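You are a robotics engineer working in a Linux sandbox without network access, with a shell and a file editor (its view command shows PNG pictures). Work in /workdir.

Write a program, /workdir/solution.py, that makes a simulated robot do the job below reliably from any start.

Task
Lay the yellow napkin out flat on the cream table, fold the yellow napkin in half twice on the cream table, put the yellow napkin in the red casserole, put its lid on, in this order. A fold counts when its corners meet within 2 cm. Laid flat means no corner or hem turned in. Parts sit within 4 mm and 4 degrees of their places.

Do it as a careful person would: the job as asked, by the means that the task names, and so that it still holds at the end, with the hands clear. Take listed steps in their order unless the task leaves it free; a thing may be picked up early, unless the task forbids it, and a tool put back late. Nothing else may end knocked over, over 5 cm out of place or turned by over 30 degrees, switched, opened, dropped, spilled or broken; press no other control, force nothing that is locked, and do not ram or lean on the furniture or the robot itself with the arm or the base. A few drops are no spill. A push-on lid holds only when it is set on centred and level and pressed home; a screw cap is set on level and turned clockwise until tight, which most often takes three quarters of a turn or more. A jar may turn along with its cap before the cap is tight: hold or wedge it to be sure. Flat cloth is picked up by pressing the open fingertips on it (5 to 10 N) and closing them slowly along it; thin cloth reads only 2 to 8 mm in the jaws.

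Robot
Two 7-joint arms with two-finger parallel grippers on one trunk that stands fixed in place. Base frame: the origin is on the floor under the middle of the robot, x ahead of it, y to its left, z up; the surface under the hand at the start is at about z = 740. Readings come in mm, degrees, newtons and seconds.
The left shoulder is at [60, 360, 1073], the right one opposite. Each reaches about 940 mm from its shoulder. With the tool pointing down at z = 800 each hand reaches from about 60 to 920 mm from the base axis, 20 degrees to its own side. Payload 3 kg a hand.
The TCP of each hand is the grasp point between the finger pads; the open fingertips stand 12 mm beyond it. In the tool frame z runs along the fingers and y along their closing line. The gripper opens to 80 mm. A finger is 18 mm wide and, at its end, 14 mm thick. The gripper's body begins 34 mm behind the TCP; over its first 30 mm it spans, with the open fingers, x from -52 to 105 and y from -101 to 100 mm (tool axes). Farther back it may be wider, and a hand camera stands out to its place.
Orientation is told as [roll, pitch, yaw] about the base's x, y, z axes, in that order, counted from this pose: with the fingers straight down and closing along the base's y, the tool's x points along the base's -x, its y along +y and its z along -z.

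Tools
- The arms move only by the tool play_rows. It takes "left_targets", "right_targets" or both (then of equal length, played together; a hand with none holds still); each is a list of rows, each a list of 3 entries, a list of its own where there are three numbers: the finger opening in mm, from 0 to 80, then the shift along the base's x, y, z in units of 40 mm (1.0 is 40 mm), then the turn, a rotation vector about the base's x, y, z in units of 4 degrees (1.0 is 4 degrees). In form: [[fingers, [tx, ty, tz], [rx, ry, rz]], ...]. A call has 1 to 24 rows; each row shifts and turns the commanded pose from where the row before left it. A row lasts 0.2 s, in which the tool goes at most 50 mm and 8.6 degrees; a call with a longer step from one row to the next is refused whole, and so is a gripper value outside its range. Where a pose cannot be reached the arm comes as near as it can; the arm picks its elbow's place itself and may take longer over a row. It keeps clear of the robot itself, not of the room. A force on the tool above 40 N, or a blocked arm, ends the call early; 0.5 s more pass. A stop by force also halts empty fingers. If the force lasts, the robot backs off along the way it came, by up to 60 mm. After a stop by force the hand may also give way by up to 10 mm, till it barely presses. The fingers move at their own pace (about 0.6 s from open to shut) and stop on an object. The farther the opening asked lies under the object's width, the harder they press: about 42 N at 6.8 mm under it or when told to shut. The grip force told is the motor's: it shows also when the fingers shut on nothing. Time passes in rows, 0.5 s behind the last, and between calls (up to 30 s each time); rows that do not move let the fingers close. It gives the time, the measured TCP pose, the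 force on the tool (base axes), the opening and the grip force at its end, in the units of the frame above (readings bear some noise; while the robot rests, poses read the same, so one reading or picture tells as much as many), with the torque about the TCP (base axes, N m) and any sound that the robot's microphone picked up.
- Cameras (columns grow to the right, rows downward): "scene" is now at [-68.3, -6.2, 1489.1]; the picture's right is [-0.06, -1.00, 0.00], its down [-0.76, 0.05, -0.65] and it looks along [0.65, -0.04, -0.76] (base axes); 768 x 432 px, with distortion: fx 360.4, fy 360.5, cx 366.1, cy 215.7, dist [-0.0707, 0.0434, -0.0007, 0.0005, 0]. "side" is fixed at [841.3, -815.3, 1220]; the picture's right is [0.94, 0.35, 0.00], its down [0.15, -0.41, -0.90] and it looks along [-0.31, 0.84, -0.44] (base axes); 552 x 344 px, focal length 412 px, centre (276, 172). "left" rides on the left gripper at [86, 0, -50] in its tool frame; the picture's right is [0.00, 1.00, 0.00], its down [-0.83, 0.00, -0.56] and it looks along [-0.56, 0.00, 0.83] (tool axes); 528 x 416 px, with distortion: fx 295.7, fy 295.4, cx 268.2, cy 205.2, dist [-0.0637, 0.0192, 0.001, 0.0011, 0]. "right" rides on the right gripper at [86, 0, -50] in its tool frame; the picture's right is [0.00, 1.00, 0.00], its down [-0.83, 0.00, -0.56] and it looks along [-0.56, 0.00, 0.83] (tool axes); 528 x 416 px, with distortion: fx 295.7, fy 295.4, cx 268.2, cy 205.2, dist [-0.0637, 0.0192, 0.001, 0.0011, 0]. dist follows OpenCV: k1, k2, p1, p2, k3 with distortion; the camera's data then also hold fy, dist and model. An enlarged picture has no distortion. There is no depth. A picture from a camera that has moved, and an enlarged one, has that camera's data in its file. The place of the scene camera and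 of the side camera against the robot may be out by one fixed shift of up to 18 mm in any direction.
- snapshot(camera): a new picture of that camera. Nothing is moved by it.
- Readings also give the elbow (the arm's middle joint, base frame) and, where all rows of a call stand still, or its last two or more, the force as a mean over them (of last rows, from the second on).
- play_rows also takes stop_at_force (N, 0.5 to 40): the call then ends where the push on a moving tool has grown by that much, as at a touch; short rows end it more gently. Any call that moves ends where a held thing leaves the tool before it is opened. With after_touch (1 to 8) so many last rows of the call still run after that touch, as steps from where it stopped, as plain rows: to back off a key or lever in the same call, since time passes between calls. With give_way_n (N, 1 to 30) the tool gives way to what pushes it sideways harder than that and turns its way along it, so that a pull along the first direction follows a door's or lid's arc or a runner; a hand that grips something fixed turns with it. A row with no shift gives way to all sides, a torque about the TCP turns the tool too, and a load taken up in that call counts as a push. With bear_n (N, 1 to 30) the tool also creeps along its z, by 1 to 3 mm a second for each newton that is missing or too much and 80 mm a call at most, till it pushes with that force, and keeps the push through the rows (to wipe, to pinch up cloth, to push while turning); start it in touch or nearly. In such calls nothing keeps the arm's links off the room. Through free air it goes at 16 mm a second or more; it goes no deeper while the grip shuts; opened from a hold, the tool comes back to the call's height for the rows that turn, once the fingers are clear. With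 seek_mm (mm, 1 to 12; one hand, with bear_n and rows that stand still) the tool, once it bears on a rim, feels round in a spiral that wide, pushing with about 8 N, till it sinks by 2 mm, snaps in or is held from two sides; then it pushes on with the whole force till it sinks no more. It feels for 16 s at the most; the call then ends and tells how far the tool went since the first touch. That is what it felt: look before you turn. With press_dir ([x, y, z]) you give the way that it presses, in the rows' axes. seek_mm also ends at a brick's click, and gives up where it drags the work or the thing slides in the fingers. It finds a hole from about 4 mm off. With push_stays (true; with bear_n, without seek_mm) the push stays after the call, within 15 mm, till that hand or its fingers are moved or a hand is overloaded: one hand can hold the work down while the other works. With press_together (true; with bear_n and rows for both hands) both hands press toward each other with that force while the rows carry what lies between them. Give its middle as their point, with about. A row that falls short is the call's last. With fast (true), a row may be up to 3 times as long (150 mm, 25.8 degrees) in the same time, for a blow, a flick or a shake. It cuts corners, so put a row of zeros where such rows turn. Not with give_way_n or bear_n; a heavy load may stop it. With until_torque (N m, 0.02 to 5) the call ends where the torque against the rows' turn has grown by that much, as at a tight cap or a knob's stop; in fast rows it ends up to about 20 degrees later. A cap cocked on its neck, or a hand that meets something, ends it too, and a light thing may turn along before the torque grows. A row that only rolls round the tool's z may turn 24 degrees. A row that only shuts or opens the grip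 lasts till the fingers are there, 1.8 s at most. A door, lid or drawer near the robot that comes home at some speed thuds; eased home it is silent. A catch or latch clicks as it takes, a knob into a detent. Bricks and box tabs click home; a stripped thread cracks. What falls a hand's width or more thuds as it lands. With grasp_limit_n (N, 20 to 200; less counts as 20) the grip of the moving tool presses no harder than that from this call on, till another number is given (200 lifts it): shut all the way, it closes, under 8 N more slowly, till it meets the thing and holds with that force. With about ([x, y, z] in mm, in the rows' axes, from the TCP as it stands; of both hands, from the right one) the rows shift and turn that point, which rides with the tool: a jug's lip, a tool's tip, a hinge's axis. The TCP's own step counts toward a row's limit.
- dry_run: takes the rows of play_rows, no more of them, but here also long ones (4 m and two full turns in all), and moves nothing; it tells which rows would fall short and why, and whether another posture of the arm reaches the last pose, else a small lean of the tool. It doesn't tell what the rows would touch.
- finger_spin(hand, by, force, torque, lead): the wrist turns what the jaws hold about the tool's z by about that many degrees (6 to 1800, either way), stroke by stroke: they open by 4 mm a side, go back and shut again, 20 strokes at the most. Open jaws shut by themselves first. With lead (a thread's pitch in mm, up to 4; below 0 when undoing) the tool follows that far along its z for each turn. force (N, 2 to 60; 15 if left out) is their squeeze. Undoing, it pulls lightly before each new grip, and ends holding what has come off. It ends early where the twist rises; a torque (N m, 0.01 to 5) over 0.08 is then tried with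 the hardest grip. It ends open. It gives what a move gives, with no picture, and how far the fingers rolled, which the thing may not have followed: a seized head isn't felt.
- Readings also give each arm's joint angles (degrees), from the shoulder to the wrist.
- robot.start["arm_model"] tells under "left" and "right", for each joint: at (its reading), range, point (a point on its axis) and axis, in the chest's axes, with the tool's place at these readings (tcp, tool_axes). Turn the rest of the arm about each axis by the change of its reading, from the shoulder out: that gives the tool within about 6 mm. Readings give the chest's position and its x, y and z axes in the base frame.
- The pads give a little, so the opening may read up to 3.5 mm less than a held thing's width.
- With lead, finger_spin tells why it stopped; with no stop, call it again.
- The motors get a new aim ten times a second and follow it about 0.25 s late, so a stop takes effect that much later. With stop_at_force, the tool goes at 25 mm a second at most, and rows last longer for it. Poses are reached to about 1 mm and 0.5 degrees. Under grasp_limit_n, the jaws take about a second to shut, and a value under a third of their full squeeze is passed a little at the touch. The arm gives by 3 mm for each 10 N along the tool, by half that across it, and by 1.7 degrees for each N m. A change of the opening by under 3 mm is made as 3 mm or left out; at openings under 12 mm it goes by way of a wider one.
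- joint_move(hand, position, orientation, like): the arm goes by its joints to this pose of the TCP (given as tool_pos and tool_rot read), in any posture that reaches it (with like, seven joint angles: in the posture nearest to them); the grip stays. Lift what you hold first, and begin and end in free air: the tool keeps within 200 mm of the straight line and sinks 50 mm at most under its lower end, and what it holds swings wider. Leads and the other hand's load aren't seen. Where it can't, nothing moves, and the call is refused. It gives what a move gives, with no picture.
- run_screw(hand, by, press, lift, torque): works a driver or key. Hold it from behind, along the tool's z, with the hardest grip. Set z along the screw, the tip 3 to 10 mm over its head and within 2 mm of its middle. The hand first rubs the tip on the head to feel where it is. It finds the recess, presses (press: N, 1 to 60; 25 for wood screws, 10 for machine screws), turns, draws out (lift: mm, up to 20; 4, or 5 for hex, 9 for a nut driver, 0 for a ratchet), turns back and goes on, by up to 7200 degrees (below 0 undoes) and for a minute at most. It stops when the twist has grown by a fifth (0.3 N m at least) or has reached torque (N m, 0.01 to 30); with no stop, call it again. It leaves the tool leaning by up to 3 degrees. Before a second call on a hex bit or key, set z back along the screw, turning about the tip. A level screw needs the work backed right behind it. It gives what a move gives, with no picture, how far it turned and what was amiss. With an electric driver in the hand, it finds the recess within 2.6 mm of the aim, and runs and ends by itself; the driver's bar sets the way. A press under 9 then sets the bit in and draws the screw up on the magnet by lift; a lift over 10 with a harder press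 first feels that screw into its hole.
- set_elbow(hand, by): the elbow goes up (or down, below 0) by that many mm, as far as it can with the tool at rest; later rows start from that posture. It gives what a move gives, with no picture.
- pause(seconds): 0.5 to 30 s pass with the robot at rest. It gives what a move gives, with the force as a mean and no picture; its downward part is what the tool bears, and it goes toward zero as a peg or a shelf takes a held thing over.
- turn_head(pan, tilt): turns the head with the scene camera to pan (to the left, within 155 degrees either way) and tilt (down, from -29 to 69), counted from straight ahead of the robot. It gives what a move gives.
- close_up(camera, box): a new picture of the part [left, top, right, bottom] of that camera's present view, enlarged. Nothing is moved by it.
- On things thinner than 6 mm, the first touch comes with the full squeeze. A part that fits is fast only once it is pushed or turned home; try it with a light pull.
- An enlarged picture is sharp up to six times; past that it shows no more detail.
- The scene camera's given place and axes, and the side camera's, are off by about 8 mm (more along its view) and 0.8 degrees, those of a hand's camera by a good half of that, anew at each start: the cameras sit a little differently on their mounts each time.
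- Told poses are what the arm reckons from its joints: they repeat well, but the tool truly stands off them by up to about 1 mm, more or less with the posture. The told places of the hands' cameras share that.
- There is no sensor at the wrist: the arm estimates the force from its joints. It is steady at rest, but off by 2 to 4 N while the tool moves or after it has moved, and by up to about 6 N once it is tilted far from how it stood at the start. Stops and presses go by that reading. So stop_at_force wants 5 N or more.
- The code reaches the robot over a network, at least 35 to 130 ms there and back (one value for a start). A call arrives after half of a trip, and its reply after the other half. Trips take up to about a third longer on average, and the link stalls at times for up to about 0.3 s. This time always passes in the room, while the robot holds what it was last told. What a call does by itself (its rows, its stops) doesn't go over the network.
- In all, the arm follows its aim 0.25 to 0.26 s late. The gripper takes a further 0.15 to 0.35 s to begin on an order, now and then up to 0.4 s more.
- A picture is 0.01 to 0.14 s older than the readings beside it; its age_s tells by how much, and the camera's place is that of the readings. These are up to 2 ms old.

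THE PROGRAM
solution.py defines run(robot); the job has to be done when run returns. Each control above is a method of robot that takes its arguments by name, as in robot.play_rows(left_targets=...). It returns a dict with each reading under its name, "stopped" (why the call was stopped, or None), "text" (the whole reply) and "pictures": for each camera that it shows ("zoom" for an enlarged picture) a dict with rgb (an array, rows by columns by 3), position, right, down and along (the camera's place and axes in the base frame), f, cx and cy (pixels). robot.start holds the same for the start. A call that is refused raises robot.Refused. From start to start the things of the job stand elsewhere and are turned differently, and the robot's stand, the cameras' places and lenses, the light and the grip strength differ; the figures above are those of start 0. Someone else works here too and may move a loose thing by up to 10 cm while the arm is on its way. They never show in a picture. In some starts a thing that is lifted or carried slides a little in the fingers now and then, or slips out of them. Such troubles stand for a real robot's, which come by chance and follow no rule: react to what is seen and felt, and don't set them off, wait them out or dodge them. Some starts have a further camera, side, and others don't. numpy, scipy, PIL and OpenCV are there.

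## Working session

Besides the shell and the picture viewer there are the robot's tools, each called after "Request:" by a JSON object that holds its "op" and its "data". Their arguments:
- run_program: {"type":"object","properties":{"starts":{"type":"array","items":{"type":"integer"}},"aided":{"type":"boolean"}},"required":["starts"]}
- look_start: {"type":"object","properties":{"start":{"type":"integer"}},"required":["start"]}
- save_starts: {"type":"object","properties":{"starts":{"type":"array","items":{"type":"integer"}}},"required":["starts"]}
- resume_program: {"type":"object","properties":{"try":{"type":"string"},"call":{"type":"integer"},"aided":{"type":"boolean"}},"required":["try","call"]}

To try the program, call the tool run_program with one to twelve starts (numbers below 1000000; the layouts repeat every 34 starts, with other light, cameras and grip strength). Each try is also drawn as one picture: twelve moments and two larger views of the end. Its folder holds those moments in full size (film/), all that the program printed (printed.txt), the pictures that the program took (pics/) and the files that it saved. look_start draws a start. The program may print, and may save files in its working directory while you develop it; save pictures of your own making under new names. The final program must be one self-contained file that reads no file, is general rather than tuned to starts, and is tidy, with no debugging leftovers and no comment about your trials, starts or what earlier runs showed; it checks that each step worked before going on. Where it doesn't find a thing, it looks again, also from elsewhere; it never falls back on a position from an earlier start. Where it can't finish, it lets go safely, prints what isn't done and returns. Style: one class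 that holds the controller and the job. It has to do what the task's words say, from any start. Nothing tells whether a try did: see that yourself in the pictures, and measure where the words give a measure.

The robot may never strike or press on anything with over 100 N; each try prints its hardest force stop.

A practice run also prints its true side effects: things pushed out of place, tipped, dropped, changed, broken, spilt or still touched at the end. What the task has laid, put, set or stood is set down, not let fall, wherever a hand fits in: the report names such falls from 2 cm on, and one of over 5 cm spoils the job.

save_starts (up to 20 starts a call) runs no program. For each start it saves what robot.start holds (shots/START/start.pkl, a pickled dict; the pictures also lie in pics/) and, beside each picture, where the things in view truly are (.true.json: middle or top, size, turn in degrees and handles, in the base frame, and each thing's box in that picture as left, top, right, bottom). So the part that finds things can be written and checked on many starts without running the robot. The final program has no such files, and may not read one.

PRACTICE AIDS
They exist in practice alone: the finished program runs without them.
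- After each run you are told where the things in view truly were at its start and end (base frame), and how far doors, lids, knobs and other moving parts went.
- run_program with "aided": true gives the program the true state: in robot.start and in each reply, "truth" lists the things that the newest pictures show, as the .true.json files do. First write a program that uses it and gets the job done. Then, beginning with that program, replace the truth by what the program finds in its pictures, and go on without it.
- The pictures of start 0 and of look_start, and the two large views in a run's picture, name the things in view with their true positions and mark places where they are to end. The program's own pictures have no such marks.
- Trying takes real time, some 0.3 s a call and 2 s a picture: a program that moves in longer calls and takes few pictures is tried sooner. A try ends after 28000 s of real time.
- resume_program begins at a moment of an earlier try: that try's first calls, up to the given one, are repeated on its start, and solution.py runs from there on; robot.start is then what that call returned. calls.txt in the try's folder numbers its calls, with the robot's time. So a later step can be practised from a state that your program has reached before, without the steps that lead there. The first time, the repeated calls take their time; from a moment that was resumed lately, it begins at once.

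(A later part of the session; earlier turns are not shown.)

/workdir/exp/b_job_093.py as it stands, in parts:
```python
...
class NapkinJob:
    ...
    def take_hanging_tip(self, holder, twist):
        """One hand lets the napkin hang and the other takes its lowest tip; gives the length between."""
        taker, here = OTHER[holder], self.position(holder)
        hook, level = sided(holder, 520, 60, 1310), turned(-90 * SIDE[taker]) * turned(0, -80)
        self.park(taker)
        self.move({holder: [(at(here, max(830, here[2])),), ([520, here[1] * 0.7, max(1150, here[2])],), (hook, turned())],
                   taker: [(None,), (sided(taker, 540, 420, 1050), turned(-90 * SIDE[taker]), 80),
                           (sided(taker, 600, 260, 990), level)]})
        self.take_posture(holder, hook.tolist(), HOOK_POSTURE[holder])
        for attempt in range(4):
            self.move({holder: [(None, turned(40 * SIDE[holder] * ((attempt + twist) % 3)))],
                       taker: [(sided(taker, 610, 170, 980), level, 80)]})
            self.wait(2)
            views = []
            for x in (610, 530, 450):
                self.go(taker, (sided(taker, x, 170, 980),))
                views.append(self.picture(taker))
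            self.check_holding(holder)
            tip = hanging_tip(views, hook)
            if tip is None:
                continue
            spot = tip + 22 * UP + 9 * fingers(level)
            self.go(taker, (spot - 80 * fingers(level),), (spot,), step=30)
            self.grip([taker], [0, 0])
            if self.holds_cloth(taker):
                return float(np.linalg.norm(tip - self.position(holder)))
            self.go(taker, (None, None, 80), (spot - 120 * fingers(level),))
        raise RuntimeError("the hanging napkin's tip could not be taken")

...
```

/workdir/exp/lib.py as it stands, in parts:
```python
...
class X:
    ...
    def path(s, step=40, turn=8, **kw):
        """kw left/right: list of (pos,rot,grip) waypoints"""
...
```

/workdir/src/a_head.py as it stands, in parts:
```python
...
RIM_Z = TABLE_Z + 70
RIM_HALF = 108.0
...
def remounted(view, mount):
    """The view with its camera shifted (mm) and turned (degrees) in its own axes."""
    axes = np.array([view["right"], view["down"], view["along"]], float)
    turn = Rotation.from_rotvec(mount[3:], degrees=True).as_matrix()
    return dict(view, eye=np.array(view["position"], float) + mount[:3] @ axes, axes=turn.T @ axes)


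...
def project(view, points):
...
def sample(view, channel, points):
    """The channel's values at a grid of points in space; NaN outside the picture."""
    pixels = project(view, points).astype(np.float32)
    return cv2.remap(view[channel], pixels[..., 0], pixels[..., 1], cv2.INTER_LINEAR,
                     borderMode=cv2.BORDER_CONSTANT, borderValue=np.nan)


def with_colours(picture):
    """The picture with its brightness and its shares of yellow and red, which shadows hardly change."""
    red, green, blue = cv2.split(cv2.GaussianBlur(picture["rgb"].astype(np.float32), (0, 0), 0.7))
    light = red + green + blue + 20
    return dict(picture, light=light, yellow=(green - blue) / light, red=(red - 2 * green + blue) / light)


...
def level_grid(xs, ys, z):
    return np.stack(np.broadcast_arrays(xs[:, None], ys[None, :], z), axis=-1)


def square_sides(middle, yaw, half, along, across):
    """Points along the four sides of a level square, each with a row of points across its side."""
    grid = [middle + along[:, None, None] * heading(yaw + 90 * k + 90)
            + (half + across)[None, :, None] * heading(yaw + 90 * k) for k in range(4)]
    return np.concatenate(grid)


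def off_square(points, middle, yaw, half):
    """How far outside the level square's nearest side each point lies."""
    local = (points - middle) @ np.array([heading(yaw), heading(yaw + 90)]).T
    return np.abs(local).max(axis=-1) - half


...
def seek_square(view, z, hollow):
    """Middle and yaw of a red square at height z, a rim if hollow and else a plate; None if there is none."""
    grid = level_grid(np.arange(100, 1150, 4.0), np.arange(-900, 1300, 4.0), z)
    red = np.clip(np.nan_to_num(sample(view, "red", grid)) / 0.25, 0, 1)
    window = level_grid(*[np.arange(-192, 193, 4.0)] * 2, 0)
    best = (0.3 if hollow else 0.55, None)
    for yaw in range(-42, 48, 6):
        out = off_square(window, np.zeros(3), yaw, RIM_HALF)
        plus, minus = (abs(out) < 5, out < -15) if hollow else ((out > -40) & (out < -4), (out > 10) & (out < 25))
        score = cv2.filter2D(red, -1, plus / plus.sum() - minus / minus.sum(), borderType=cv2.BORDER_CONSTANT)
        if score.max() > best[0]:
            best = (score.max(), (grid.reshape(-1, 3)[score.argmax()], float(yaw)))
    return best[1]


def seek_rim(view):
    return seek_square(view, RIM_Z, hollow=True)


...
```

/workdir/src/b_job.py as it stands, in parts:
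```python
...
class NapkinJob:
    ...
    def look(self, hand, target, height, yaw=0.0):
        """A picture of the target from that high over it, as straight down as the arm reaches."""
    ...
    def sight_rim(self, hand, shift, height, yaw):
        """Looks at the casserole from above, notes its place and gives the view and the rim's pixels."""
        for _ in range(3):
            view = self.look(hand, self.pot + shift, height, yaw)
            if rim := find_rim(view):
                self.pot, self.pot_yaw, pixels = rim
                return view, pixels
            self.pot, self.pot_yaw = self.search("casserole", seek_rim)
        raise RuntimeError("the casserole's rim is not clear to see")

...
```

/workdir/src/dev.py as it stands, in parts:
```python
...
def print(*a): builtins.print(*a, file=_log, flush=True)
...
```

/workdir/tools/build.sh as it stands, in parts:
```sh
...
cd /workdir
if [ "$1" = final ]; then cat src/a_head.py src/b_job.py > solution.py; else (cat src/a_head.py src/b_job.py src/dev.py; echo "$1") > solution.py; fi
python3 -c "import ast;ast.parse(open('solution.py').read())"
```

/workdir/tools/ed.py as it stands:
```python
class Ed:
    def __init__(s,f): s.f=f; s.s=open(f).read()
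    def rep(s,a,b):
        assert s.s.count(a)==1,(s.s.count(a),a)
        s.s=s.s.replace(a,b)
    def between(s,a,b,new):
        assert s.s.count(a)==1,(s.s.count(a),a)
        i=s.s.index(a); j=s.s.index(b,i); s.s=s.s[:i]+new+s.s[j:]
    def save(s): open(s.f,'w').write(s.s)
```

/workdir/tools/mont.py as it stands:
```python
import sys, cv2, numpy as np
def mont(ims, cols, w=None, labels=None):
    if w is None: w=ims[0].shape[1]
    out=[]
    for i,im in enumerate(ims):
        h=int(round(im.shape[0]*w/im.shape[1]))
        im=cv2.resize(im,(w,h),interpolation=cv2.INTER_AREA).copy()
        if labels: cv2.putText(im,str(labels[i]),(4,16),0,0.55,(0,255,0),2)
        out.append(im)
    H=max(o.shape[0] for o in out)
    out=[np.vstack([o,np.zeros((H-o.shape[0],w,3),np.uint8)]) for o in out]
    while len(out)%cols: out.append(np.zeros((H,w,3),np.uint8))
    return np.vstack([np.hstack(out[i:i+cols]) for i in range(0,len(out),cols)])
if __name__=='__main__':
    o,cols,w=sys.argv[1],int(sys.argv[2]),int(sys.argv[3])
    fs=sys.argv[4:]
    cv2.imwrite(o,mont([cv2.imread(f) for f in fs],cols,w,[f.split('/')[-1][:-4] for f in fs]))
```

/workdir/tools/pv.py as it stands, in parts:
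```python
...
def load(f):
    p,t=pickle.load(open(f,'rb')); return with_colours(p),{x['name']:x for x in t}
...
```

Request:
{"op": "run_program", "data": {"starts": [174,177,178,179,180,181,182,183,184,185,186,187], "aided": true}}

```text
start 174: the program ran to its end; ended at 336 s after 170 calls; force stops 0; side effects: none; picture: runs/134_start174/film.png
truly, at the start (base frame, mm): yellow napkin middle [685.0, -290.0, 745.0], its own corners [[603.0, -281.0, 741.0], [506.0, -380.0, 743.0], [699.0, -228.0, 743.0], [880.0, -235.0, 755.0]], 53% lying open; cream table top [647.0, 345.0, 740.0], turned -90.0 degrees; hot box top [415.0, -20.0, 748.0], turned -90.0 degrees; red casserole lid middle [742.0, 46.0, 763.0], turned -30.0 degrees; red casserole middle [415.0, -20.0, 775.0], turned -90.0 degrees
truly, at the end (base frame, mm): yellow napkin middle [414.0, -21.0, 752.0], its own corners [[343.0, -84.0, 749.0], [349.0, -93.0, 749.0], [356.0, -95.0, 750.0], [350.0, -97.0, 751.0]], 27% lying open; cream table top [647.0, 345.0, 740.0], turned -90.0 degrees; red casserole lid middle [414.0, -20.0, 824.0], turned -1.0 degrees

start 177: the program ran to its end; ended at 333 s after 158 calls; force stops 0; side effects: none; picture: runs/134_start177/film.png
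truly, at the start (base frame, mm): yellow napkin middle [650.0, -396.0, 746.0], its own corners [[585.0, -403.0, 741.0], [476.0, -499.0, 741.0], [655.0, -334.0, 742.0], [842.0, -322.0, 748.0]], 56% lying open; cream table top [647.0, 245.0, 740.0], turned -90.0 degrees; hot box top [415.0, -120.0, 748.0], turned -90.0 degrees; red casserole lid middle [786.0, -94.0, 763.0], turned 161.0 degrees; red casserole middle [415.0, -120.0, 775.0], turned -90.0 degrees
truly, at the end (base frame, mm): yellow napkin middle [413.0, -117.0, 754.0], its own corners [[348.0, -184.0, 749.0], [355.0, -185.0, 749.0], [352.0, -192.0, 750.0], [349.0, -196.0, 752.0]], 25% lying open; cream table top [647.0, 245.0, 740.0], turned -90.0 degrees; hot box top [415.0, -120.0, 748.0], turned -90.0 degrees; red casserole lid middle [417.0, -117.0, 824.0], turned -180.0 degrees

start 178: the program ran to its end; ended at 353 s after 159 calls; force stops 0; side effects: none; picture: runs/134_start178/film.png
truly, at the start (base frame, mm): yellow napkin middle [687.0, -239.0, 746.0], its own corners [[611.0, -233.0, 741.0], [502.0, -316.0, 742.0], [705.0, -179.0, 743.0], [886.0, -194.0, 750.0]], 54% lying open; cream table top [647.0, 395.0, 740.0], turned -90.0 degrees; hot box top [415.0, 30.0, 748.0], turned -90.0 degrees; red casserole lid middle [722.0, 110.0, 763.0], turned -121.0 degrees; red casserole middle [415.0, 30.0, 775.0], turned -90.0 degrees
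truly, at the end (base frame, mm): yellow napkin middle [413.0, 34.0, 754.0], its own corners [[345.0, -31.0, 749.0], [353.0, -33.0, 749.0], [353.0, -40.0, 750.0], [342.0, -39.0, 750.0]], 25% lying open; cream table top [647.0, 395.0, 740.0], turned -90.0 degrees; red casserole lid middle [415.0, 30.0, 824.0], turned -90.0 degrees

start 179: the program ran to its end; ended at 398 s after 181 calls; force stops 1, the hardest at 40 N; side effects: none; picture: runs/134_start179/film.png
truly, at the start (base frame, mm): yellow napkin middle [649.0, -285.0, 746.0], its own corners [[574.0, -272.0, 741.0], [458.0, -346.0, 743.0], [669.0, -223.0, 750.0], [851.0, -260.0, 750.0]], 53% lying open; cream table top [647.0, 345.0, 740.0], turned -90.0 degrees; hot box top [415.0, -20.0, 748.0], turned -90.0 degrees; red casserole lid middle [769.0, 88.0, 763.0], turned 63.0 degrees; red casserole middle [415.0, -20.0, 775.0], turned -90.0 degrees
truly, at the end (base frame, mm): yellow napkin middle [416.0, -22.0, 752.0], its own corners [[344.0, -87.0, 749.0], [351.0, -91.0, 749.0], [353.0, -95.0, 750.0], [345.0, -93.0, 751.0]], 27% lying open; cream table top [647.0, 345.0, 740.0], turned -90.0 degrees; red casserole lid middle [416.0, -20.0, 824.0], turned 90.0 degrees

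start 180: the program ran to its end; ended at 341 s after 160 calls; force stops 0; side effects: none; picture: runs/134_start180/film.png
truly, at the start (base frame, mm): yellow napkin middle [691.0, -265.0, 746.0], its own corners [[619.0, -248.0, 741.0], [498.0, -323.0, 742.0], [717.0, -207.0, 743.0], [894.0, -239.0, 749.0]], 55% lying open; cream table top [647.0, 345.0, 740.0], turned -90.0 degrees; hot box top [415.0, -20.0, 748.0], turned -90.0 degrees; red casserole lid middle [713.0, 100.0, 763.0], turned 30.0 degrees; red casserole middle [415.0, -20.0, 775.0], turned -90.0 degrees
truly, at the end (base frame, mm): yellow napkin middle [413.0, -21.0, 753.0], its own corners [[343.0, -85.0, 749.0], [351.0, -91.0, 749.0], [351.0, -95.0, 750.0], [345.0, -93.0, 754.0]], 27% lying open; cream table top [647.0, 345.0, 740.0], turned -90.0 degrees; red casserole lid middle [417.0, -21.0, 824.0], turned -1.0 degrees

start 181: the program ran to its end; ended at 368 s after 173 calls; force stops 0; side effects: none; picture: runs/134_start181/film.png
truly, at the start (base frame, mm): yellow napkin middle [644.0, -293.0, 746.0], its own corners [[568.0, -304.0, 741.0], [480.0, -406.0, 742.0], [649.0, -229.0, 747.0], [829.0, -210.0, 752.0]], 52% lying open; cream table top [647.0, 345.0, 740.0], turned -90.0 degrees; hot box top [415.0, -20.0, 748.0], turned -90.0 degrees; red casserole lid middle [733.0, 42.0, 763.0], turned -137.0 degrees; red casserole middle [415.0, -20.0, 775.0], turned -90.0 degrees
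truly, at the end (base frame, mm): yellow napkin middle [414.0, -16.0, 753.0], its own corners [[344.0, -74.0, 749.0], [350.0, -84.0, 748.0], [348.0, -82.0, 749.0], [343.0, -89.0, 765.0]], 27% lying open; cream table top [647.0, 345.0, 740.0], turned -90.0 degrees; red casserole lid middle [415.0, -20.0, 824.0], turned 180.0 degrees

start 182: the program ran to its end; ended at 333 s after 159 calls; force stops 0; side effects: none; picture: runs/134_start182/film.png
truly, at the start (base frame, mm): yellow napkin middle [650.0, -231.0, 746.0], its own corners [[575.0, -235.0, 741.0], [475.0, -328.0, 742.0], [660.0, -168.0, 743.0], [842.0, -163.0, 750.0]], 52% lying open; cream table top [647.0, 395.0, 740.0], turned -90.0 degrees; hot box top [415.0, 30.0, 748.0], turned -90.0 degrees; red casserole lid middle [721.0, 108.0, 763.0], turned -87.0 degrees; red casserole middle [415.0, 30.0, 775.0], turned -90.0 degrees
truly, at the end (base frame, mm): yellow napkin middle [419.0, 28.0, 752.0], its own corners [[349.0, -32.0, 749.0], [355.0, -42.0, 749.0], [356.0, -46.0, 749.0], [350.0, -44.0, 753.0]], 27% lying open; cream table top [647.0, 395.0, 740.0], turned -90.0 degrees; red casserole lid middle [414.0, 30.0, 824.0], turned -90.0 degrees

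start 183: the program ran to its end; ended at 349 s after 158 calls; force stops 0; side effects: none; picture: runs/134_start183/film.png
truly, at the start (base frame, mm): yellow napkin middle [736.0, -316.0, 745.0], its own corners [[659.0, -308.0, 741.0], [557.0, -409.0, 744.0], [755.0, -251.0, 747.0], [932.0, -261.0, 750.0]], 54% lying open; cream table top [697.0, 295.0, 740.0], turned -90.0 degrees; hot box top [465.0, -70.0, 748.0], turned -90.0 degrees; red casserole lid middle [763.0, -72.0, 763.0], turned -83.0 degrees; red casserole middle [465.0, -70.0, 775.0], turned -90.0 degrees
truly, at the end (base frame, mm): yellow napkin middle [468.0, -70.0, 752.0], its own corners [[393.0, -132.0, 749.0], [405.0, -138.0, 749.0], [406.0, -146.0, 749.0], [399.0, -145.0, 754.0]], 27% lying open; cream table top [697.0, 295.0, 740.0], turned -90.0 degrees; hot box top [465.0, -70.0, 748.0], turned -90.0 degrees; red casserole lid middle [466.0, -70.0, 824.0], turned -91.0 degrees

start 184: the program ran to its end; ended at 32 s after 21 calls; force stops 0; side effects: none; picture: runs/134_start184/film.png
truly, at the start (base frame, mm): yellow napkin middle [658.0, -376.0, 746.0], its own corners [[583.0, -369.0, 741.0], [479.0, -465.0, 742.0], [668.0, -311.0, 745.0], [856.0, -323.0, 750.0]], 54% lying open; cream table top [648.0, 245.0, 740.0], turned -90.0 degrees; hot box top [415.0, -120.0, 748.0], turned -90.0 degrees; red casserole lid middle [731.0, -25.0, 763.0], turned 42.0 degrees; red casserole middle [415.0, -120.0, 775.0], turned -90.0 degrees
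truly, at the end (base frame, mm): yellow napkin middle [658.0, -376.0, 746.0], its own corners [[583.0, -369.0, 741.0], [479.0, -465.0, 742.0], [668.0, -311.0, 745.0], [856.0, -323.0, 750.0]], 54% lying open; cream table top [648.0, 245.0, 740.0], turned -90.0 degrees; hot box top [415.0, -120.0, 748.0], turned -90.0 degrees; red casserole lid middle [731.0, -25.0, 763.0], turned 42.0 degrees

start 185: the program ran to its end; ended at 355 s after 159 calls; force stops 0; side effects: none; picture: runs/134_start185/film.png
truly, at the start (base frame, mm): yellow napkin middle [643.0, -280.0, 746.0], its own corners [[569.0, -278.0, 741.0], [465.0, -371.0, 741.0], [653.0, -217.0, 743.0], [840.0, -221.0, 750.0]], 54% lying open; cream table top [647.0, 345.0, 740.0], turned -90.0 degrees; hot box top [415.0, -20.0, 748.0], turned -90.0 degrees; red casserole lid middle [795.0, 36.0, 763.0], turned -127.0 degrees; red casserole middle [415.0, -20.0, 775.0], turned -90.0 degrees
truly, at the end (base frame, mm): yellow napkin middle [417.0, -21.0, 754.0], its own corners [[347.0, -83.0, 749.0], [351.0, -87.0, 749.0], [352.0, -93.0, 750.0], [346.0, -92.0, 750.0]], 26% lying open; cream table top [647.0, 345.0, 740.0], turned -90.0 degrees; hot box top [415.0, -20.0, 748.0], turned -90.0 degrees; red casserole lid middle [416.0, -21.0, 824.0], turned -90.0 degrees

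start 186: the program ran to its end; ended at 343 s after 166 calls; force stops 1, the hardest at 40 N; side effects: none; picture: runs/134_start186/film.png
truly, at the start (base frame, mm): yellow napkin middle [662.0, -194.0, 746.0], its own corners [[588.0, -183.0, 741.0], [481.0, -279.0, 741.0], [665.0, -129.0, 746.0], [863.0, -151.0, 749.0]], 53% lying open; cream table top [647.0, 445.0, 740.0], turned -90.0 degrees; hot box top [415.0, 80.0, 748.0], turned -90.0 degrees; red casserole lid middle [738.0, 91.0, 763.0], turned -104.0 degrees; red casserole middle [415.0, 80.0, 775.0], turned -90.0 degrees
truly, at the end (base frame, mm): yellow napkin middle [418.0, 75.0, 752.0], its own corners [[344.0, 19.0, 749.0], [352.0, 4.0, 749.0], [352.0, 3.0, 749.0], [345.0, 6.0, 752.0]], 27% lying open; cream table top [647.0, 445.0, 740.0], turned -90.0 degrees; hot box top [416.0, 78.0, 748.0], turned -91.0 degrees; red casserole lid middle [415.0, 77.0, 824.0], turned -91.0 degrees

start 187: the program ran to its end; ended at 364 s after 170 calls; force stops 0; side effects: none; picture: runs/134_start187/film.png
truly, at the start (base frame, mm): yellow napkin middle [605.0, -285.0, 746.0], its own corners [[531.0, -287.0, 741.0], [427.0, -379.0, 742.0], [619.0, -223.0, 742.0], [798.0, -218.0, 749.0]], 54% lying open; cream table top [647.0, 345.0, 740.0], turned -90.0 degrees; hot box top [415.0, -20.0, 748.0], turned -90.0 degrees; red casserole lid middle [733.0, 17.0, 763.0], turned -101.0 degrees
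truly, at the end (base frame, mm): yellow napkin middle [412.0, -22.0, 752.0], its own corners [[337.0, -82.0, 749.0], [344.0, -91.0, 749.0], [348.0, -91.0, 750.0], [342.0, -92.0, 750.0]], 27% lying open; cream table top [647.0, 345.0, 740.0], turned -90.0 degrees; red casserole lid middle [415.0, -20.0, 824.0], turned -90.0 degrees
```

```bash
cd /workdir; python3 tools/tab4.py 134; cat runs/134_start184/log.txt; cat runs/134_start184/calls.txt; grep -h STOP runs/134_*/log.txt; ls runs/134_start184 runs/134_start184/pics
```

```text
134_start174 
   f1 7 th +0.0 f2 10 [[-6,0],[-5,4],[-9,-4]] tops [11] gap 3.3 POT 18 [[9,6],[11,14],[13,7]]
134_start177 
   f1 12 th +0.2 f2 14 [[-10,5],[-4,-1],[-9,-9]] tops [9] gap 3.6 POT 13 [[0,7],[7,4],[11,1]]
134_start178 
   f1 11 th -1.2 f2 18 [[-9,5],[1,3],[-12,-10]] tops [16] gap 3.3 POT 13 [[2,8],[9,8],[8,-3]]
134_start179 
   f1 8 th -0.6 f2 14 [[-6,3],[-7,2],[-12,-7]] tops [14] gap 3.5 POT 12 [[4,7],[8,9],[6,1]]
134_start180 
   f1 6 th +0.2 f2 15 [[-5,2],[-5,2],[-12,-8]] tops [14] gap 3.4 POT 12 [[6,8],[10,7],[9,2]]
134_start181 
   f1 6 th +0.4 f2 14 [[-2,1],[6,-1],[-2,-11]] tops [10] gap 4.0 POT 22 [[10,6],[8,4],[15,-1]]
134_start182 
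   f1 7 th -0.6 f2 13 [[-5,0],[-6,-1],[-9,-8]] tops [9] gap 3.6 POT 16 [[10,6],[14,7],[12,1]]
134_start183 
   f1 8 th +0.2 f2 12 [[-7,3],[-4,-2],[-8,-9]] tops [7] gap 3.9 POT 19 [[6,12],[14,13],[13,5]]
134_start184 
      FAIL calibrate 21 32 RuntimeError("the casserole's rim is not clear to see")
134_start185 
   f1 6 th -0.2 f2 12 [[-4,3],[-2,2],[-9,-7]] tops [11] gap 3.2 POT 11 [[4,4],[10,5],[9,-1]]
134_start186 
   f1 6 th +0.4 f2 20 [[-2,-2],[-6,-3],[-16,-10]] tops [16] gap 3.6 POT 17 [[15,7],[16,7],[13,0]]
134_start187 
   f1 6 th +0.4 f2 12 [[-2,1],[-8,2],[-11,-5]] tops [13] gap 4.2 POT 14 [[9,7],[9,11],[10,5]]
FAIL calibrate 21 32 RuntimeError("the casserole's rim is not clear to see")
Stopped, as the casserole's rim is not clear to see. Not done: laying the napkin flat, the first fold, the second fold, putting it in the casserole, the lid.
1 3.4 s play_rows
2 4.5 s joint_move
3 5.6 s turn_head
4 5.7 s snapshot
5 9.3 s play_rows
6 9.4 s snapshot
7 11.8 s play_rows
8 11.9 s snapshot
9 14.6 s play_rows
10 15.6 s turn_head
11 15.7 s snapshot
12 19.1 s play_rows
13 19.1 s snapshot
14 22.6 s play_rows
15 23.6 s turn_head
16 23.7 s snapshot
17 27.1 s play_rows
18 27.2 s snapshot
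19 30.6 s play_rows
20 31.7 s turn_head
21 31.7 s snapshot
STOP 103 230 stopped in row 3 (left hand): the force on the tool passed its limit at 40 N (the readings are from after the stop); the commanded pose is now the mea
STOP 157 348 stopped in row 5 (left hand): the held thing left the tool; the commanded pose is now the measured one
STOP 151 318 stopped in row 5 (left hand): the held thing left the tool; the commanded pose is now the measured one
STOP 104 214 stopped in row 3 (left hand): the force on the tool passed its limit at 40 N (the readings are from after the stop); the commanded pose is now the mea
runs/134_start184:
calls.txt
film
film.png
log.txt
pics
printed.txt
solution.py
v01_search_scene.pkl
v04_search_scene.pkl
v06_search_scene.pkl
v08_search_scene.pkl

runs/134_start184/pics:
000_left.json
000_left.png
000_right.json
000_right.png
000_scene.json
000_scene.png
000_side.json
000_side.png
005_scene.json
005_scene.png
007_right.json
007_right.png
010_right.json
010_right.png
013_scene.json
013_scene.png
015_right.json
015_right.png
019_scene.json
019_scene.png
021_right.json
021_right.png
025_scene.json
025_scene.png
```

View /workdir/runs/134_start184/film.png

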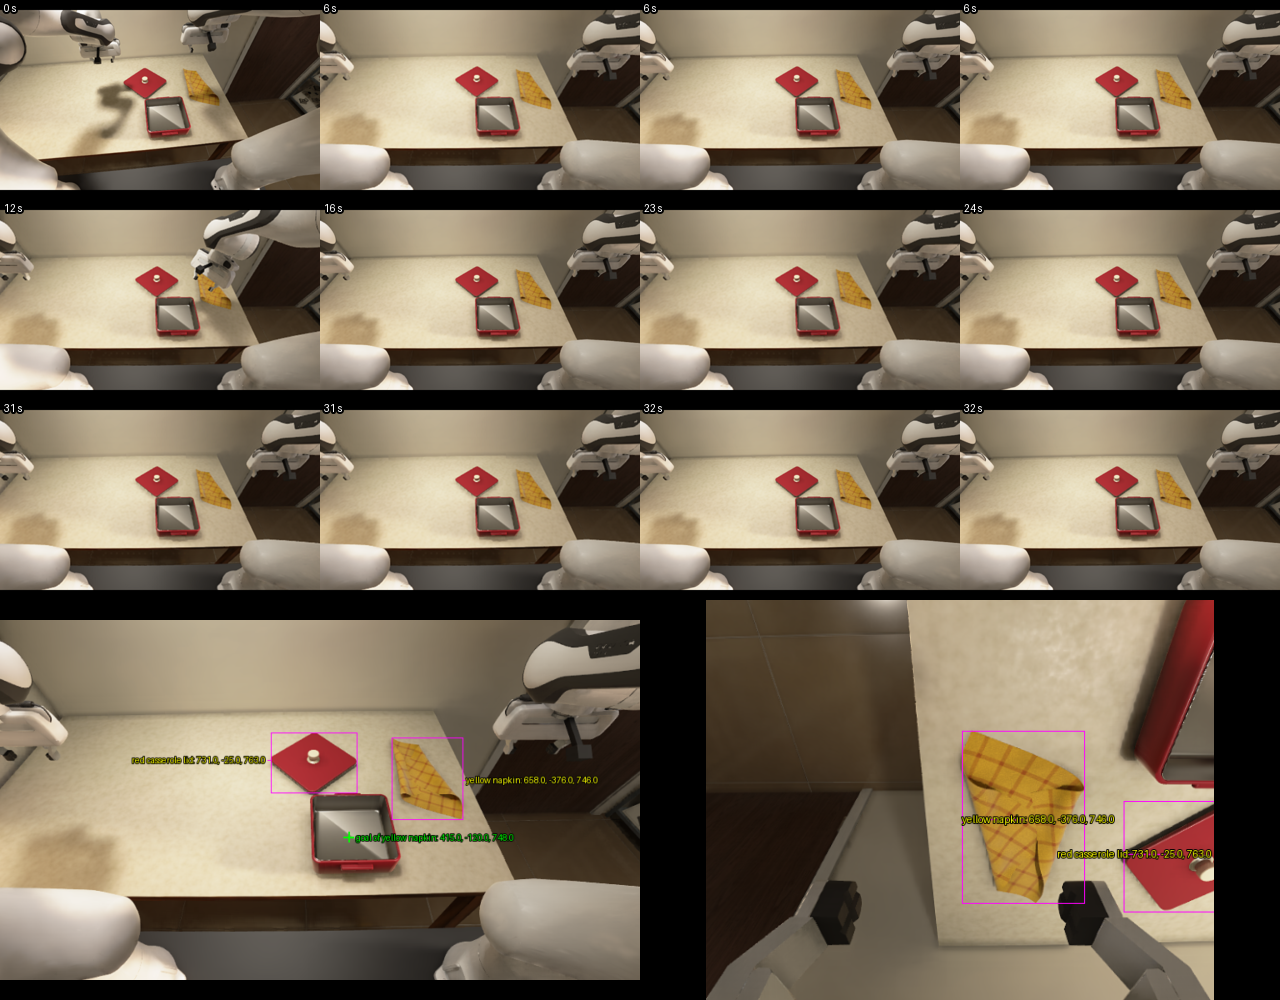

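```bash
cd /workdir; python3 - <<'E'
import cv2, numpy as np, json, sys
sys.path.insert(0,'.')
exec(open('src/a_head.py').read())
ims=[]
for n in ('007','010','015','021'):
    d='runs/134_start184/pics/'+n+'_right'
    j=json.load(open(d+'.json')); j['rgb']=cv2.imread(d+'.png')[...,::-1]
    v=remounted(with_colours(j),np.zeros(6))
    sq=seek_rim(v); print(n, sq, j['position'])
    im=j['rgb'][...,::-1].copy()
    if sq:
        for reach in (16,11):
            across = np.arange(-reach, reach + 0.1, 0.5)
            grid = square_sides(sq[0], sq[1], RIM_HALF, np.arange(-84.0, 85.0, 3.0), across)
            profile = np.nan_to_num(sample(v, "red", grid), nan=1.0)
            peak = profile.max(axis=1, keepdims=True)
            band = np.maximum(profile - 0.5 * peak, 0)
            print(reach,(peak[:,0]>0.12).reshape(4,-1).sum(1),(band[:, [0, -1]].max(axis=1) == 0).reshape(4,-1).sum(1),((band > 0).sum(axis=1) < 18).reshape(4,-1).sum(1), np.median(peak.reshape(4,-1),1))
        for p in project(v, square_sides(sq[0], sq[1], RIM_HALF, np.arange(-84.0, 85.0, 6.0), np.zeros(1))).reshape(-1,2): cv2.circle(im,tuple(int(a) for a in p),1,(0,255,0),-1)
    ims.append(im)
cv2.imwrite('view/m0.png',np.vstack([np.hstack(ims[:2]),np.hstack(ims[2:])]))
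E
```

```text
007 (array([ 416., -124.,  810.]), 6.0) [412.4, -70.2, 1126.3]
16 [57 57 57 57] [50 57 56 49] [33 57 34 57] [0.3425027  0.30504438 0.40675488 0.21007161]
11 [51 57 57 50] [35 42 41 34] [33 57 34 57] [0.33446443 0.29561052 0.40675488 0.20052841]
010 None [414.4, -181.7, 1076.7]
015 None [412.6, -189.8, 1077.6]
021 None [411.9, -189.2, 1077.6]
```

View /workdir/view/m0.png

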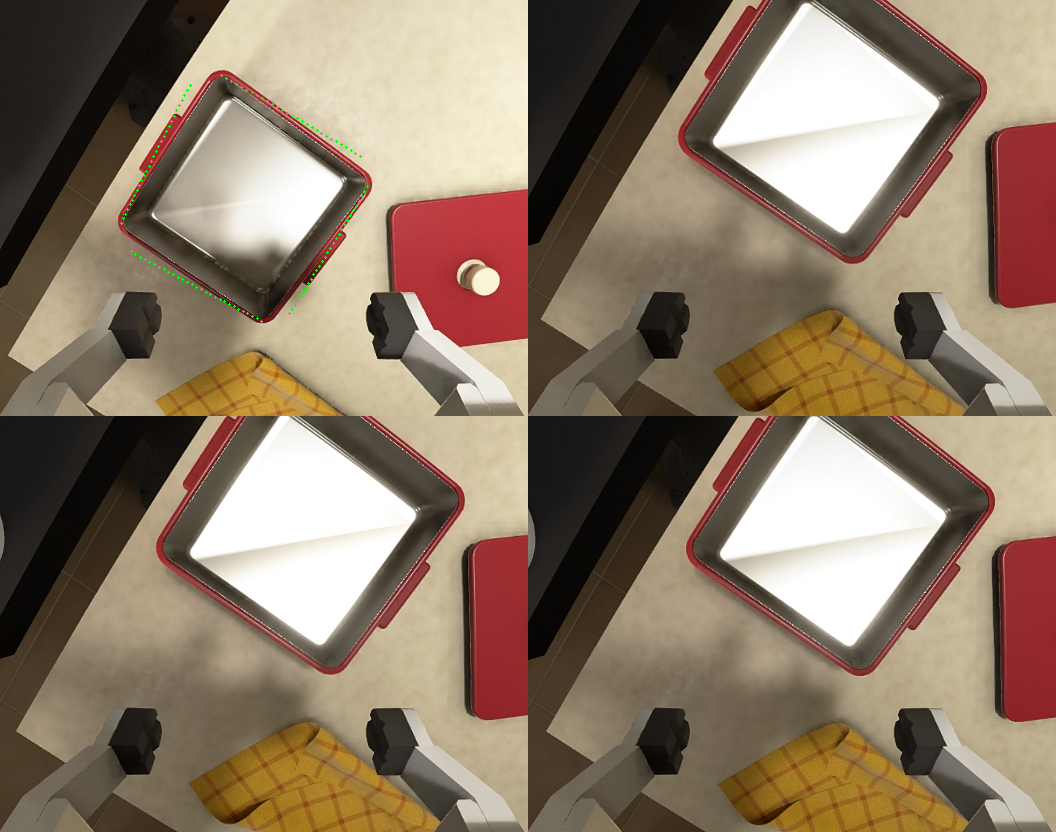

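```bash
cd /workdir; cat > tools/rimscore.py <<'E'
import cv2, numpy as np, json, sys, glob, re
from multiprocessing import Pool
exec(open('src/a_head.py').read())
def load(f):
    j=json.load(open(f[:-4]+'.json')); j['rgb']=cv2.imread(f)[...,::-1]
    return remounted(with_colours(j),np.zeros(6))
def score(view, dil):
    grid = level_grid(np.arange(100, 1150, 4.0), np.arange(-900, 1300, 4.0), RIM_Z)
    red = np.clip(np.nan_to_num(sample(view, "red", grid)) / 0.25, 0, 1)
    if dil: red = cv2.dilate(red, np.ones((dil,dil)))
    window = level_grid(*[np.arange(-192, 193, 4.0)] * 2, 0)
    best=(-1,)
    for yaw in range(-42, 48, 6):
        out = off_square(window, np.zeros(3), yaw, RIM_HALF)
        plus, minus = (abs(out) < 5, out < (-15 if not dil else -20))
        s = cv2.filter2D(red, -1, plus / plus.sum() - minus / minus.sum(), borderType=cv2.BORDER_CONSTANT)
        if s.max()>best[0]: best=(float(s.max()), *grid.reshape(-1,3)[s.argmax()][:2], yaw)
    return best
def one(f):
    cv2.setNumThreads(1)
    v=load(f); return f, score(v,0), score(v,3), v['position']
if __name__=='__main__':
    fs=[f for r in sys.argv[1:] for f in sorted(glob.glob(f'runs/{r}_*/pics/*.png')) if 'side' not in f]
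    import pickle
    with Pool(8) as p: R=p.map(one,fs)
    pickle.dump(R,open('exp/rimscores.pkl','wb'))
E
nproc; time python3 tools/rimscore.py 134 133; python3 - <<'E'
import pickle,numpy as np,collections,re
R=pickle.load(open('/workdir/exp/rimscores.pkl','rb'))
by=collections.defaultdict(list)
for f,a,b,p in R: by[f.split('/')[1]].append((f.split('/')[-1][:-4],a,b))
for d,L in by.items():
    pot=[b for n,a,b in L if n.endswith('scene') and not n.startswith('000')][0][1:3]
    good=[(n,a[0],b[0]) for n,a,b in L if np.hypot(b[1]-pot[0],b[2]-pot[1])<30]
    bad=[(n,a[0],b[0]) for n,a,b in L if np.hypot(b[1]-pot[0],b[2]-pot[1])>=30]
    cal=[g for g in good if 0<int(g[0][:3])<36]
    print(d,' '.join(f'{a:.2f}/{b:.2f}' for n,a,b in cal[:10]),'| bad',f'{max([x[1] for x in bad]+[0]):.2f}/{max([x[2] for x in bad]+[0]):.2f}', max(bad+[('',0,0)],key=lambda x:x[2])[0])
E
```

```text
2
134_start174 0.58/0.74 0.55/0.94 0.43/0.74 0.57/0.94 0.48/0.77 0.44/0.79 0.31/0.58 0.46/0.82 0.33/0.63 0.57/0.73 | bad 0.33/0.36 040_right
134_start177 0.60/0.81 0.37/0.62 0.60/0.81 | bad 0.58/0.95 023_left
134_start178 0.60/0.83 0.44/0.75 0.37/0.64 0.45/0.74 0.40/0.69 0.51/0.89 0.38/0.66 0.57/0.93 0.40/0.70 0.60/0.83 | bad 0.31/0.36 040_right
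134_start179 0.60/0.79 0.56/0.93 0.42/0.76 0.57/0.96 0.44/0.76 0.50/0.82 0.41/0.68 0.49/0.80 0.46/0.70 0.60/0.79 | bad 0.33/0.37 040_right
134_start180 0.53/0.68 0.58/0.92 0.45/0.79 0.55/0.93 0.47/0.77 0.56/0.91 0.44/0.72 0.55/0.91 0.47/0.77 0.53/0.68 | bad 0.26/0.30 107_left
134_start181 0.57/0.74 0.53/0.94 0.42/0.76 0.57/0.95 0.47/0.77 0.44/0.71 0.35/0.61 0.46/0.73 0.35/0.61 0.57/0.74 | bad 0.28/0.32 039_right
134_start182 0.58/0.79 0.52/0.83 0.44/0.71 0.52/0.83 0.44/0.71 0.48/0.76 0.41/0.63 0.45/0.75 0.41/0.67 0.58/0.80 | bad 0.27/0.30 039_right
134_start183 0.65/0.85 0.46/0.74 0.37/0.65 0.44/0.74 0.39/0.65 0.47/0.74 0.36/0.62 0.47/0.79 0.42/0.67 0.65/0.85 | bad 0.25/0.28 191_right
134_start184 0.67/0.87 0.35/0.59 0.28/0.50 0.67/0.88 0.30/0.51 0.67/0.88 0.29/0.50 0.67/0.88 | bad 0.21/0.23 000_left
134_start185 0.56/0.73 0.52/0.87 0.44/0.70 0.48/0.83 0.48/0.75 0.56/0.92 0.44/0.74 0.54/0.93 0.45/0.78 0.56/0.73 | bad 0.30/0.34 040_right
134_start186 0.50/0.67 0.47/0.78 0.42/0.69 0.47/0.79 0.42/0.66 0.52/0.89 0.35/0.65 0.54/0.91 0.47/0.77 0.50/0.67 | bad 0.27/0.29 198_left
134_start187 0.53/0.67 0.53/0.93 0.43/0.77 0.56/0.91 0.50/0.77 0.54/0.94 0.40/0.74 0.53/0.92 0.43/0.77 0.52/0.66 | bad 0.26/0.29 121_left
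133_start156 0.60/0.80 0.48/0.75 0.42/0.67 0.47/0.76 0.41/0.68 0.52/0.91 0.33/0.62 0.50/0.87 0.42/0.72 0.60/0.80 | bad 0.34/0.41 000_right
133_start161 0.63/0.85 0.52/0.83 0.44/0.73 0.52/0.86 0.43/0.72 0.54/0.87 0.41/0.71 0.54/0.87 0.47/0.76 0.63/0.85 | bad 0.31/0.36 040_right
133_start163 0.65/0.84 0.55/0.90 0.46/0.76 0.53/0.90 0.45/0.75 0.60/0.95 0.46/0.74 0.60/0.94 0.51/0.77 0.64/0.84 | bad 0.25/0.29 000_left
133_start168 0.60/0.77 0.51/0.81 0.44/0.71 0.48/0.79 0.41/0.67 0.52/0.93 0.41/0.73 0.53/0.90 0.44/0.77 0.60/0.77 | bad 0.29/0.32 000_left
133_start169 0.60/0.82 0.51/0.85 0.32/0.61 0.48/0.84 0.38/0.69 0.47/0.88 0.41/0.70 0.48/0.88 0.41/0.73 0.60/0.83 | bad 0.24/0.27 040_right
133_start170 0.59/0.80 0.54/0.95 0.42/0.76 0.58/0.95 0.48/0.79 0.60/0.96 0.43/0.73 0.62/0.98 0.48/0.77 0.59/0.80 | bad 0.25/0.28 098_left
133_start171 0.58/0.76 0.53/0.93 0.41/0.75 0.53/0.91 0.48/0.77 0.51/0.86 0.46/0.75 0.52/0.86 0.47/0.75 0.58/0.76 | bad 0.31/0.38 106_left
133_start172 0.56/0.72 0.54/0.81 0.43/0.69 0.50/0.78 0.45/0.69 0.51/0.79 0.39/0.63 0.48/0.77 0.40/0.67 0.56/0.72 | bad 0.23/0.25 107_left
133_start173 0.55/0.76 0.48/0.86 0.38/0.71 0.52/0.93 0.42/0.75 0.56/0.92 0.45/0.74 0.56/0.90 0.46/0.76 0.55/0.76 | bad 0.24/0.25 000_left
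133_start174 0.58/0.74 0.55/0.94 0.44/0.74 0.57/0.94 0.48/0.77 0.43/0.78 0.30/0.58 0.46/0.82 0.33/0.63 0.57/0.73 | bad 0.33/0.37 040_right
133_start175 0.67/0.87 0.60/0.94 0.49/0.76 0.57/0.96 0.45/0.77 0.57/0.98 0.42/0.74 0.55/0.95 0.46/0.78 0.67/0.88 | bad 0.24/0.28 040_right
133_start176 0.53/0.69 0.54/0.91 0.44/0.73 0.55/0.92 0.45/0.75 0.53/0.92 0.40/0.71 0.56/0.95 0.40/0.72 0.53/0.69 | bad 0.27/0.31 000_right
real	1m52.187s
user	3m31.941s
sys	0m9.847s
```

```bash
cd /workdir; python3 - <<'E'
import pickle,numpy as np,collections,re
R=pickle.load(open('/workdir/exp/rimscores.pkl','rb'))
D=[(f,a,b) for f,a,b,p in R if f.endswith('scene.png') and a[0]>0.3]
d=np.array([[b[1]-a[1],b[2]-a[2],b[3]-a[3],a[0],b[0]] for f,a,b in D]); print(len(d)); print(np.percentile(d,[0,2,10,50,90,98,100],axis=0).round(2))
print([(f[5:],round(a[0],2),round(b[0],2)) for f,a,b in D if b[0]<0.55])
D=[(f,a,b) for f,a,b,p in R if not f.endswith('scene.png') and b[0]>0.45]
d=np.array([[b[1]-a[1],b[2]-a[2],b[3]-a[3],a[0],b[0]] for f,a,b in D]); print(len(d)); print(np.percentile(d,[0,2,10,50,90,98,100],axis=0).round(2))
print([(f[5:],round(a[0],2),round(b[0],2)) for f,a,b in D if b[0]<0.55])
E
sed -n 1,200p runs/134_start181/log.txt | cut -c1-220 | tail -22; sed -n 1,200p runs/134_start179/log.txt | cut -c1-220 | tail -32
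```

```text
174
[[-4.   -4.    0.    0.46  0.62]
 [-2.16 -4.    0.    0.5   0.66]
 [ 0.    0.    0.    0.53  0.68]
 [ 0.    0.    0.    0.59  0.78]
 [ 2.8   0.    0.    0.65  0.85]
 [ 4.    0.    0.    0.67  0.89]
 [ 4.    4.    0.    0.69  0.94]]
[]
220
[[-4.   -4.   -6.    0.28  0.46]
 [-4.   -4.    0.    0.32  0.55]
 [-4.    0.    0.    0.38  0.64]
 [ 0.    0.    0.    0.47  0.77]
 [ 0.    0.    0.    0.56  0.94]
 [ 4.    4.    0.    0.6   0.96]
 [ 4.    4.    0.    0.62  0.98]]
[('134_start179/pics/000_right.png', 0.33, 0.46), ('134_start183/pics/000_right.png', 0.39, 0.54), ('134_start184/pics/010_right.png', 0.28, 0.5), ('134_start184/pics/015_right.png', 0.3, 0.51), ('134_start184/pics/021_right.png', 0.29, 0.5)]
  pic 23 call 120 second_fold open 0.27 top 767 pair 13 all 14 oc [[517, 613, 741], [515, 614, 742], [523, 612, 742], [515, 602, 747]]
  box [[373, 599], [526, 603], [537, 751], [381, 755]] [152. 148. 156. 157.] 0.979
  tops [10]
second_fold 120 253   q [97, -39, -118, 104, -42, 87, -6] [-12, -28, -5, 148, -3, 59, -15]
  pic 24 call 126 line_up_square open 0.28 top 759 pair 14 all 15 oc [[364, 615, 741], [362, 616, 742], [370, 613, 742], [361, 602, 745]]
  box [[224, 602], [373, 605], [385, 752], [232, 758]] [149. 148. 153. 156.] 0.986
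  overhang 26.086392414355885 30.16784997521205 -0.1942596435546875
line_up_square 126 262  
take_overhang 130 274  gaps 4.0 80.0 L [234.7 679.3 749.9] R [ 430.3 -481.2 1059.8]
  pic 25 call 134 stow open 0.08 top 1012 pair 31 all 51 oc [[354, 131, 864], [352, 99, 866], [353, 100, 861], [346, 81, 872]]
  pic 26 call 141 inpot open 0.27 top 775 pair 18 all 22 oc [[344, -74, 749], [350, -84, 748], [348, -82, 749], [343, -89, 765]]
  box [[343, -92], [494, -105], [486, 57], [336, 57]] [152. 162. 150. 149.] 0.939
stow 141 298   q [53, 19, -18, 103, 21, 82, 28] [-12, -28, -5, 148, -3, 59, -15]
find_lid 147 311  [732.9  40.9 755. ] [43.2  0.5 -0.3] true {'centre': [733.0, 42.0, 763.0], 'yaw': -137.0, 'tilt': 0} pot [415.4 -20.3 810. ] 0.1 [415.0, -20.0, 775.0]
STOP 151 318 stopped in row 5 (left hand): the held thing left the tool; the commanded pose is now the measured one
Trying the lid again: stopped in row 5 (left hand): the held thing left the tool; the commanded pose is now the measured one
release_lid 153 320  [723.8  39.7 920.6]
find_lid 160 338  [733.5  40.9 756.6] [43.5  0.4 -0.2] true {'centre': [733.0, 42.0, 763.0], 'yaw': -137.0, 'tilt': 0} pot [415.4 -20.3 810. ] 0.1 [415.0, -20.0, 775.0]
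release_lid 168 354  [415.5 -19.9 893.5]
find_lid 172 364  [414.9 -20.2 818.2] [-1.1 -0.3  0.3] true {'centre': [415.0, -20.0, 824.0], 'yaw': 180.0, 'tilt': 0} pot [415.4 -20.3 810. ] 0.1 [415.0, -20.0, 775.0]
put_lid_on 172 364  
The napkin lies folded in the casserole and the lid is on.
  tops [13, 3]
first_fold 101 226   q [11, 2, -14, 126, -1, 78, -4] [-18, -27, 0, 148, 0, 59, -18]
STOP 103 230 stopped in row 3 (left hand): the force on the tool passed its limit at 40 N (the readings are from after the stop); the commanded pose is now the mea
  pic 22 call 106 line_up_strip open 0.52 top 755 pair 8 all 297 oc [[360, 250, 741], [363, 257, 742], [365, 547, 742], [359, 547, 741]]
  pic 23 call 108 line_up_strip open 0.52 top 755 pair 8 all 297 oc [[360, 250, 741], [363, 257, 742], [365, 547, 742], [359, 547, 741]]
  box [[361, 247], [508, 254], [510, 556], [363, 548]] [147. 302. 147. 301.] 0.975
  pic 24 call 116 line_up_strip open 0.51 top 755 pair 8 all 286 oc [[515, 608, 741], [508, 612, 742], [230, 615, 719], [231, 611, 716]]
  box [[518, 608], [513, 756], [246, 759], [243, 611]] [148. 266. 148. 275.] 0.975
line_up_strip 116 252  
take_overhang 120 264  gaps 2.3 80.0 L [234.5 656.4 746.6] R [ 429.9 -479.5 1059.6]
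  pic 25 call 126 second_fold open 0.27 top 763 pair 10 all 14 oc [[515, 608, 741], [509, 611, 742], [508, 610, 742], [503, 601, 744]]
  box [[369, 600], [518, 600], [522, 757], [367, 754]] [150. 157. 155. 154.] 0.942
  tops [14]
second_fold 126 278   q [95, -41, -116, 105, -44, 88, -5] [-18, -27, 0, 148, 0, 59, -18]
  pic 26 call 132 line_up_square open 0.27 top 762 pair 11 all 15 oc [[373, 608, 741], [366, 611, 742], [366, 610, 742], [360, 601, 744]]
  box [[226, 600], [376, 601], [379, 757], [225, 756]] [150. 156. 154. 155.] 0.94
  overhang 28.575494365194402 31.047386702754437 -0.4327392578125
line_up_square 132 287  
take_overhang 136 299  gaps 3.5 80.0 L [235.3 677.7 750.8] R [ 429.9 -479.4 1059.4]
  pic 27 call 140 stow open 0.07 top 1014 pair 34 all 40 oc [[346, 122, 862], [351, 119, 862], [355, 112, 863], [340, 86, 879]]
  pic 28 call 147 inpot open 0.27 top 772 pair 6 all 12 oc [[344, -87, 749], [351, -91, 749], [353, -95, 750], [345, -93, 751]]
  box [[345, -96], [498, -103], [488, 49], [339, 51]] [153. 152. 149. 147.] 0.952
stow 147 329   q [52, 19, -16, 103, 20, 81, 29] [-18, -27, 0, 148, 0, 59, -18]
find_lid 153 341  [768.8  88.  754.4] [-27.2  -0.1  -1. ] true {'centre': [769.0, 88.0, 763.0], 'yaw': 63.0, 'tilt': 0} pot [415.2 -19.9 810. ] 0.1 [415.0, -20.0, 775.0]
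STOP 157 348 stopped in row 5 (left hand): the held thing left the tool; the commanded pose is now the measured one
Trying the lid again: stopped in row 5 (left hand): the held thing left the tool; the commanded pose is now the measured one
release_lid 159 351  [766.   87.2 920.3]
find_lid 168 369  [766.5  86.1 754.7] [-26.7  -0.2  -1. ] true {'centre': [767.0, 86.0, 763.0], 'yaw': 63.0, 'tilt': 0} pot [415.2 -19.9 810. ] 0.1 [415.0, -20.0, 775.0]
release_lid 176 385  [415.4 -20.  893.5]
find_lid 180 394  [416.4 -20.  818. ] [-0.3 -0.4  0.3] true {'centre': [416.0, -20.0, 824.0], 'yaw': 90.0, 'tilt': 0} pot [415.2 -19.9 810. ] 0.1 [415.0, -20.0, 775.0]
put_lid_on 180 394  
The napkin lies folded in the casserole and the lid is on.
```

```bash
cd /workdir; python3 - <<'E'
import sys; sys.path.insert(0,'tools')
from ed import Ed
e=Ed('src/a_head.py')
e.rep("""    window = level_grid(*[np.arange(-192, 193, 4.0)] * 2, 0)
    best = (0.3 if hollow else 0.55, None)
""","""    red = cv2.dilate(red, np.ones((3, 3))) if hollow else red
    window = level_grid(*[np.arange(-192, 193, 4.0)] * 2, 0)
    best = (0.45 if hollow else 0.55, None)
""")
e.rep("(abs(out) < 5, out < -15)","(abs(out) < 5, out < -20)")
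e.save()
e=Ed('src/b_job.py')
e.rep("""        for _ in range(3):
            view = self.look(hand, self.pot + shift, height, yaw)
""","""        for attempt in range(4):
            view = self.look(hand, self.pot + shift / (1 + attempt), height + 25 * attempt, yaw)
""")
e.save()
E
cat tools/pv.py; ls runs/134_start181/*.pkl | tail -8; python3 tools/pv.py 3 0 runs/134_start181/*second_fold*.pkl runs/134_start181/*stow*.pkl runs/134_start181/*inpot*.pkl runs/134_start183/*inpot*.pkl runs/134_start174/*inpot*.pkl runs/134_start180/*inpot*.pkl
```

```text
# pv.py out cols half files... : calibrated top views with outline, corners and truth
import sys,glob,pickle; sys.path.insert(0,'/workdir/tools')
exec(open('/workdir/src/a_head.py').read())
from mont import mont
np.set_printoptions(precision=1,suppress=True,linewidth=200)
def load(f):
    p,t=pickle.load(open(f,'rb')); return with_colours(p),{x['name']:x for x in t}
def topview(f,half=230,n=400,raw=False):
    v,t=load(f); o,w=napkin_outline(v)
    if raw or o is None: return np.ascontiguousarray(v['rgb'][...,::-1])
    c=box_around(o)[0]; g=np.linspace(half,-half,n); uv=project(v,level_grid(c[0]+g,c[1]+g,742.)).astype(np.float32)
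    im=cv2.remap(np.ascontiguousarray(v['rgb'][...,::-1]),uv[...,0],uv[...,1],cv2.INTER_CUBIC)
    P=lambda q:(int((half-(q[1]-c[1]))*n/2/half),int((half-(q[0]-c[0]))*n/2/half))
    for q in o[::9]: cv2.circle(im,P(q),0,(0,255,0),1)
    for k in outline_corners(v,o): cv2.putText(im,'%.2f'%k['real'],(P(k['point'])[0]-15,P(k['point'])[1]+16),0,0.45,(0,0,0),1)
    for i,q in enumerate(t.get('yellow napkin',{}).get('own_corners',[])): cv2.circle(im,P(q),3,(255,0,0),1); cv2.putText(im,str(i),P(q),0,0.5,(255,0,0),1)
    return im
if __name__=='__main__':
    fs=sys.argv[3:]; cols=int(sys.argv[1]); half=float(sys.argv[2])
    cv2.imwrite('/workdir/view/m0.png',mont([topview(f,half,raw=half==0) for f in fs],cols,min(400,1800//cols),[f.split('/')[-2].replace('start','')+' '+f.split('/')[-1][:11] for f in fs]))
runs/134_start181/v24_line_up_square_left.pkl
runs/134_start181/v25_stow_scene.pkl
runs/134_start181/v26_inpot_left.pkl
runs/134_start181/v27_search_scene.pkl
runs/134_start181/v28_see_lid_left.pkl
runs/134_start181/v29_see_lid_right.pkl
runs/134_start181/v30_see_lid_left.pkl
runs/134_start181/v31_see_lid_right.pkl
```

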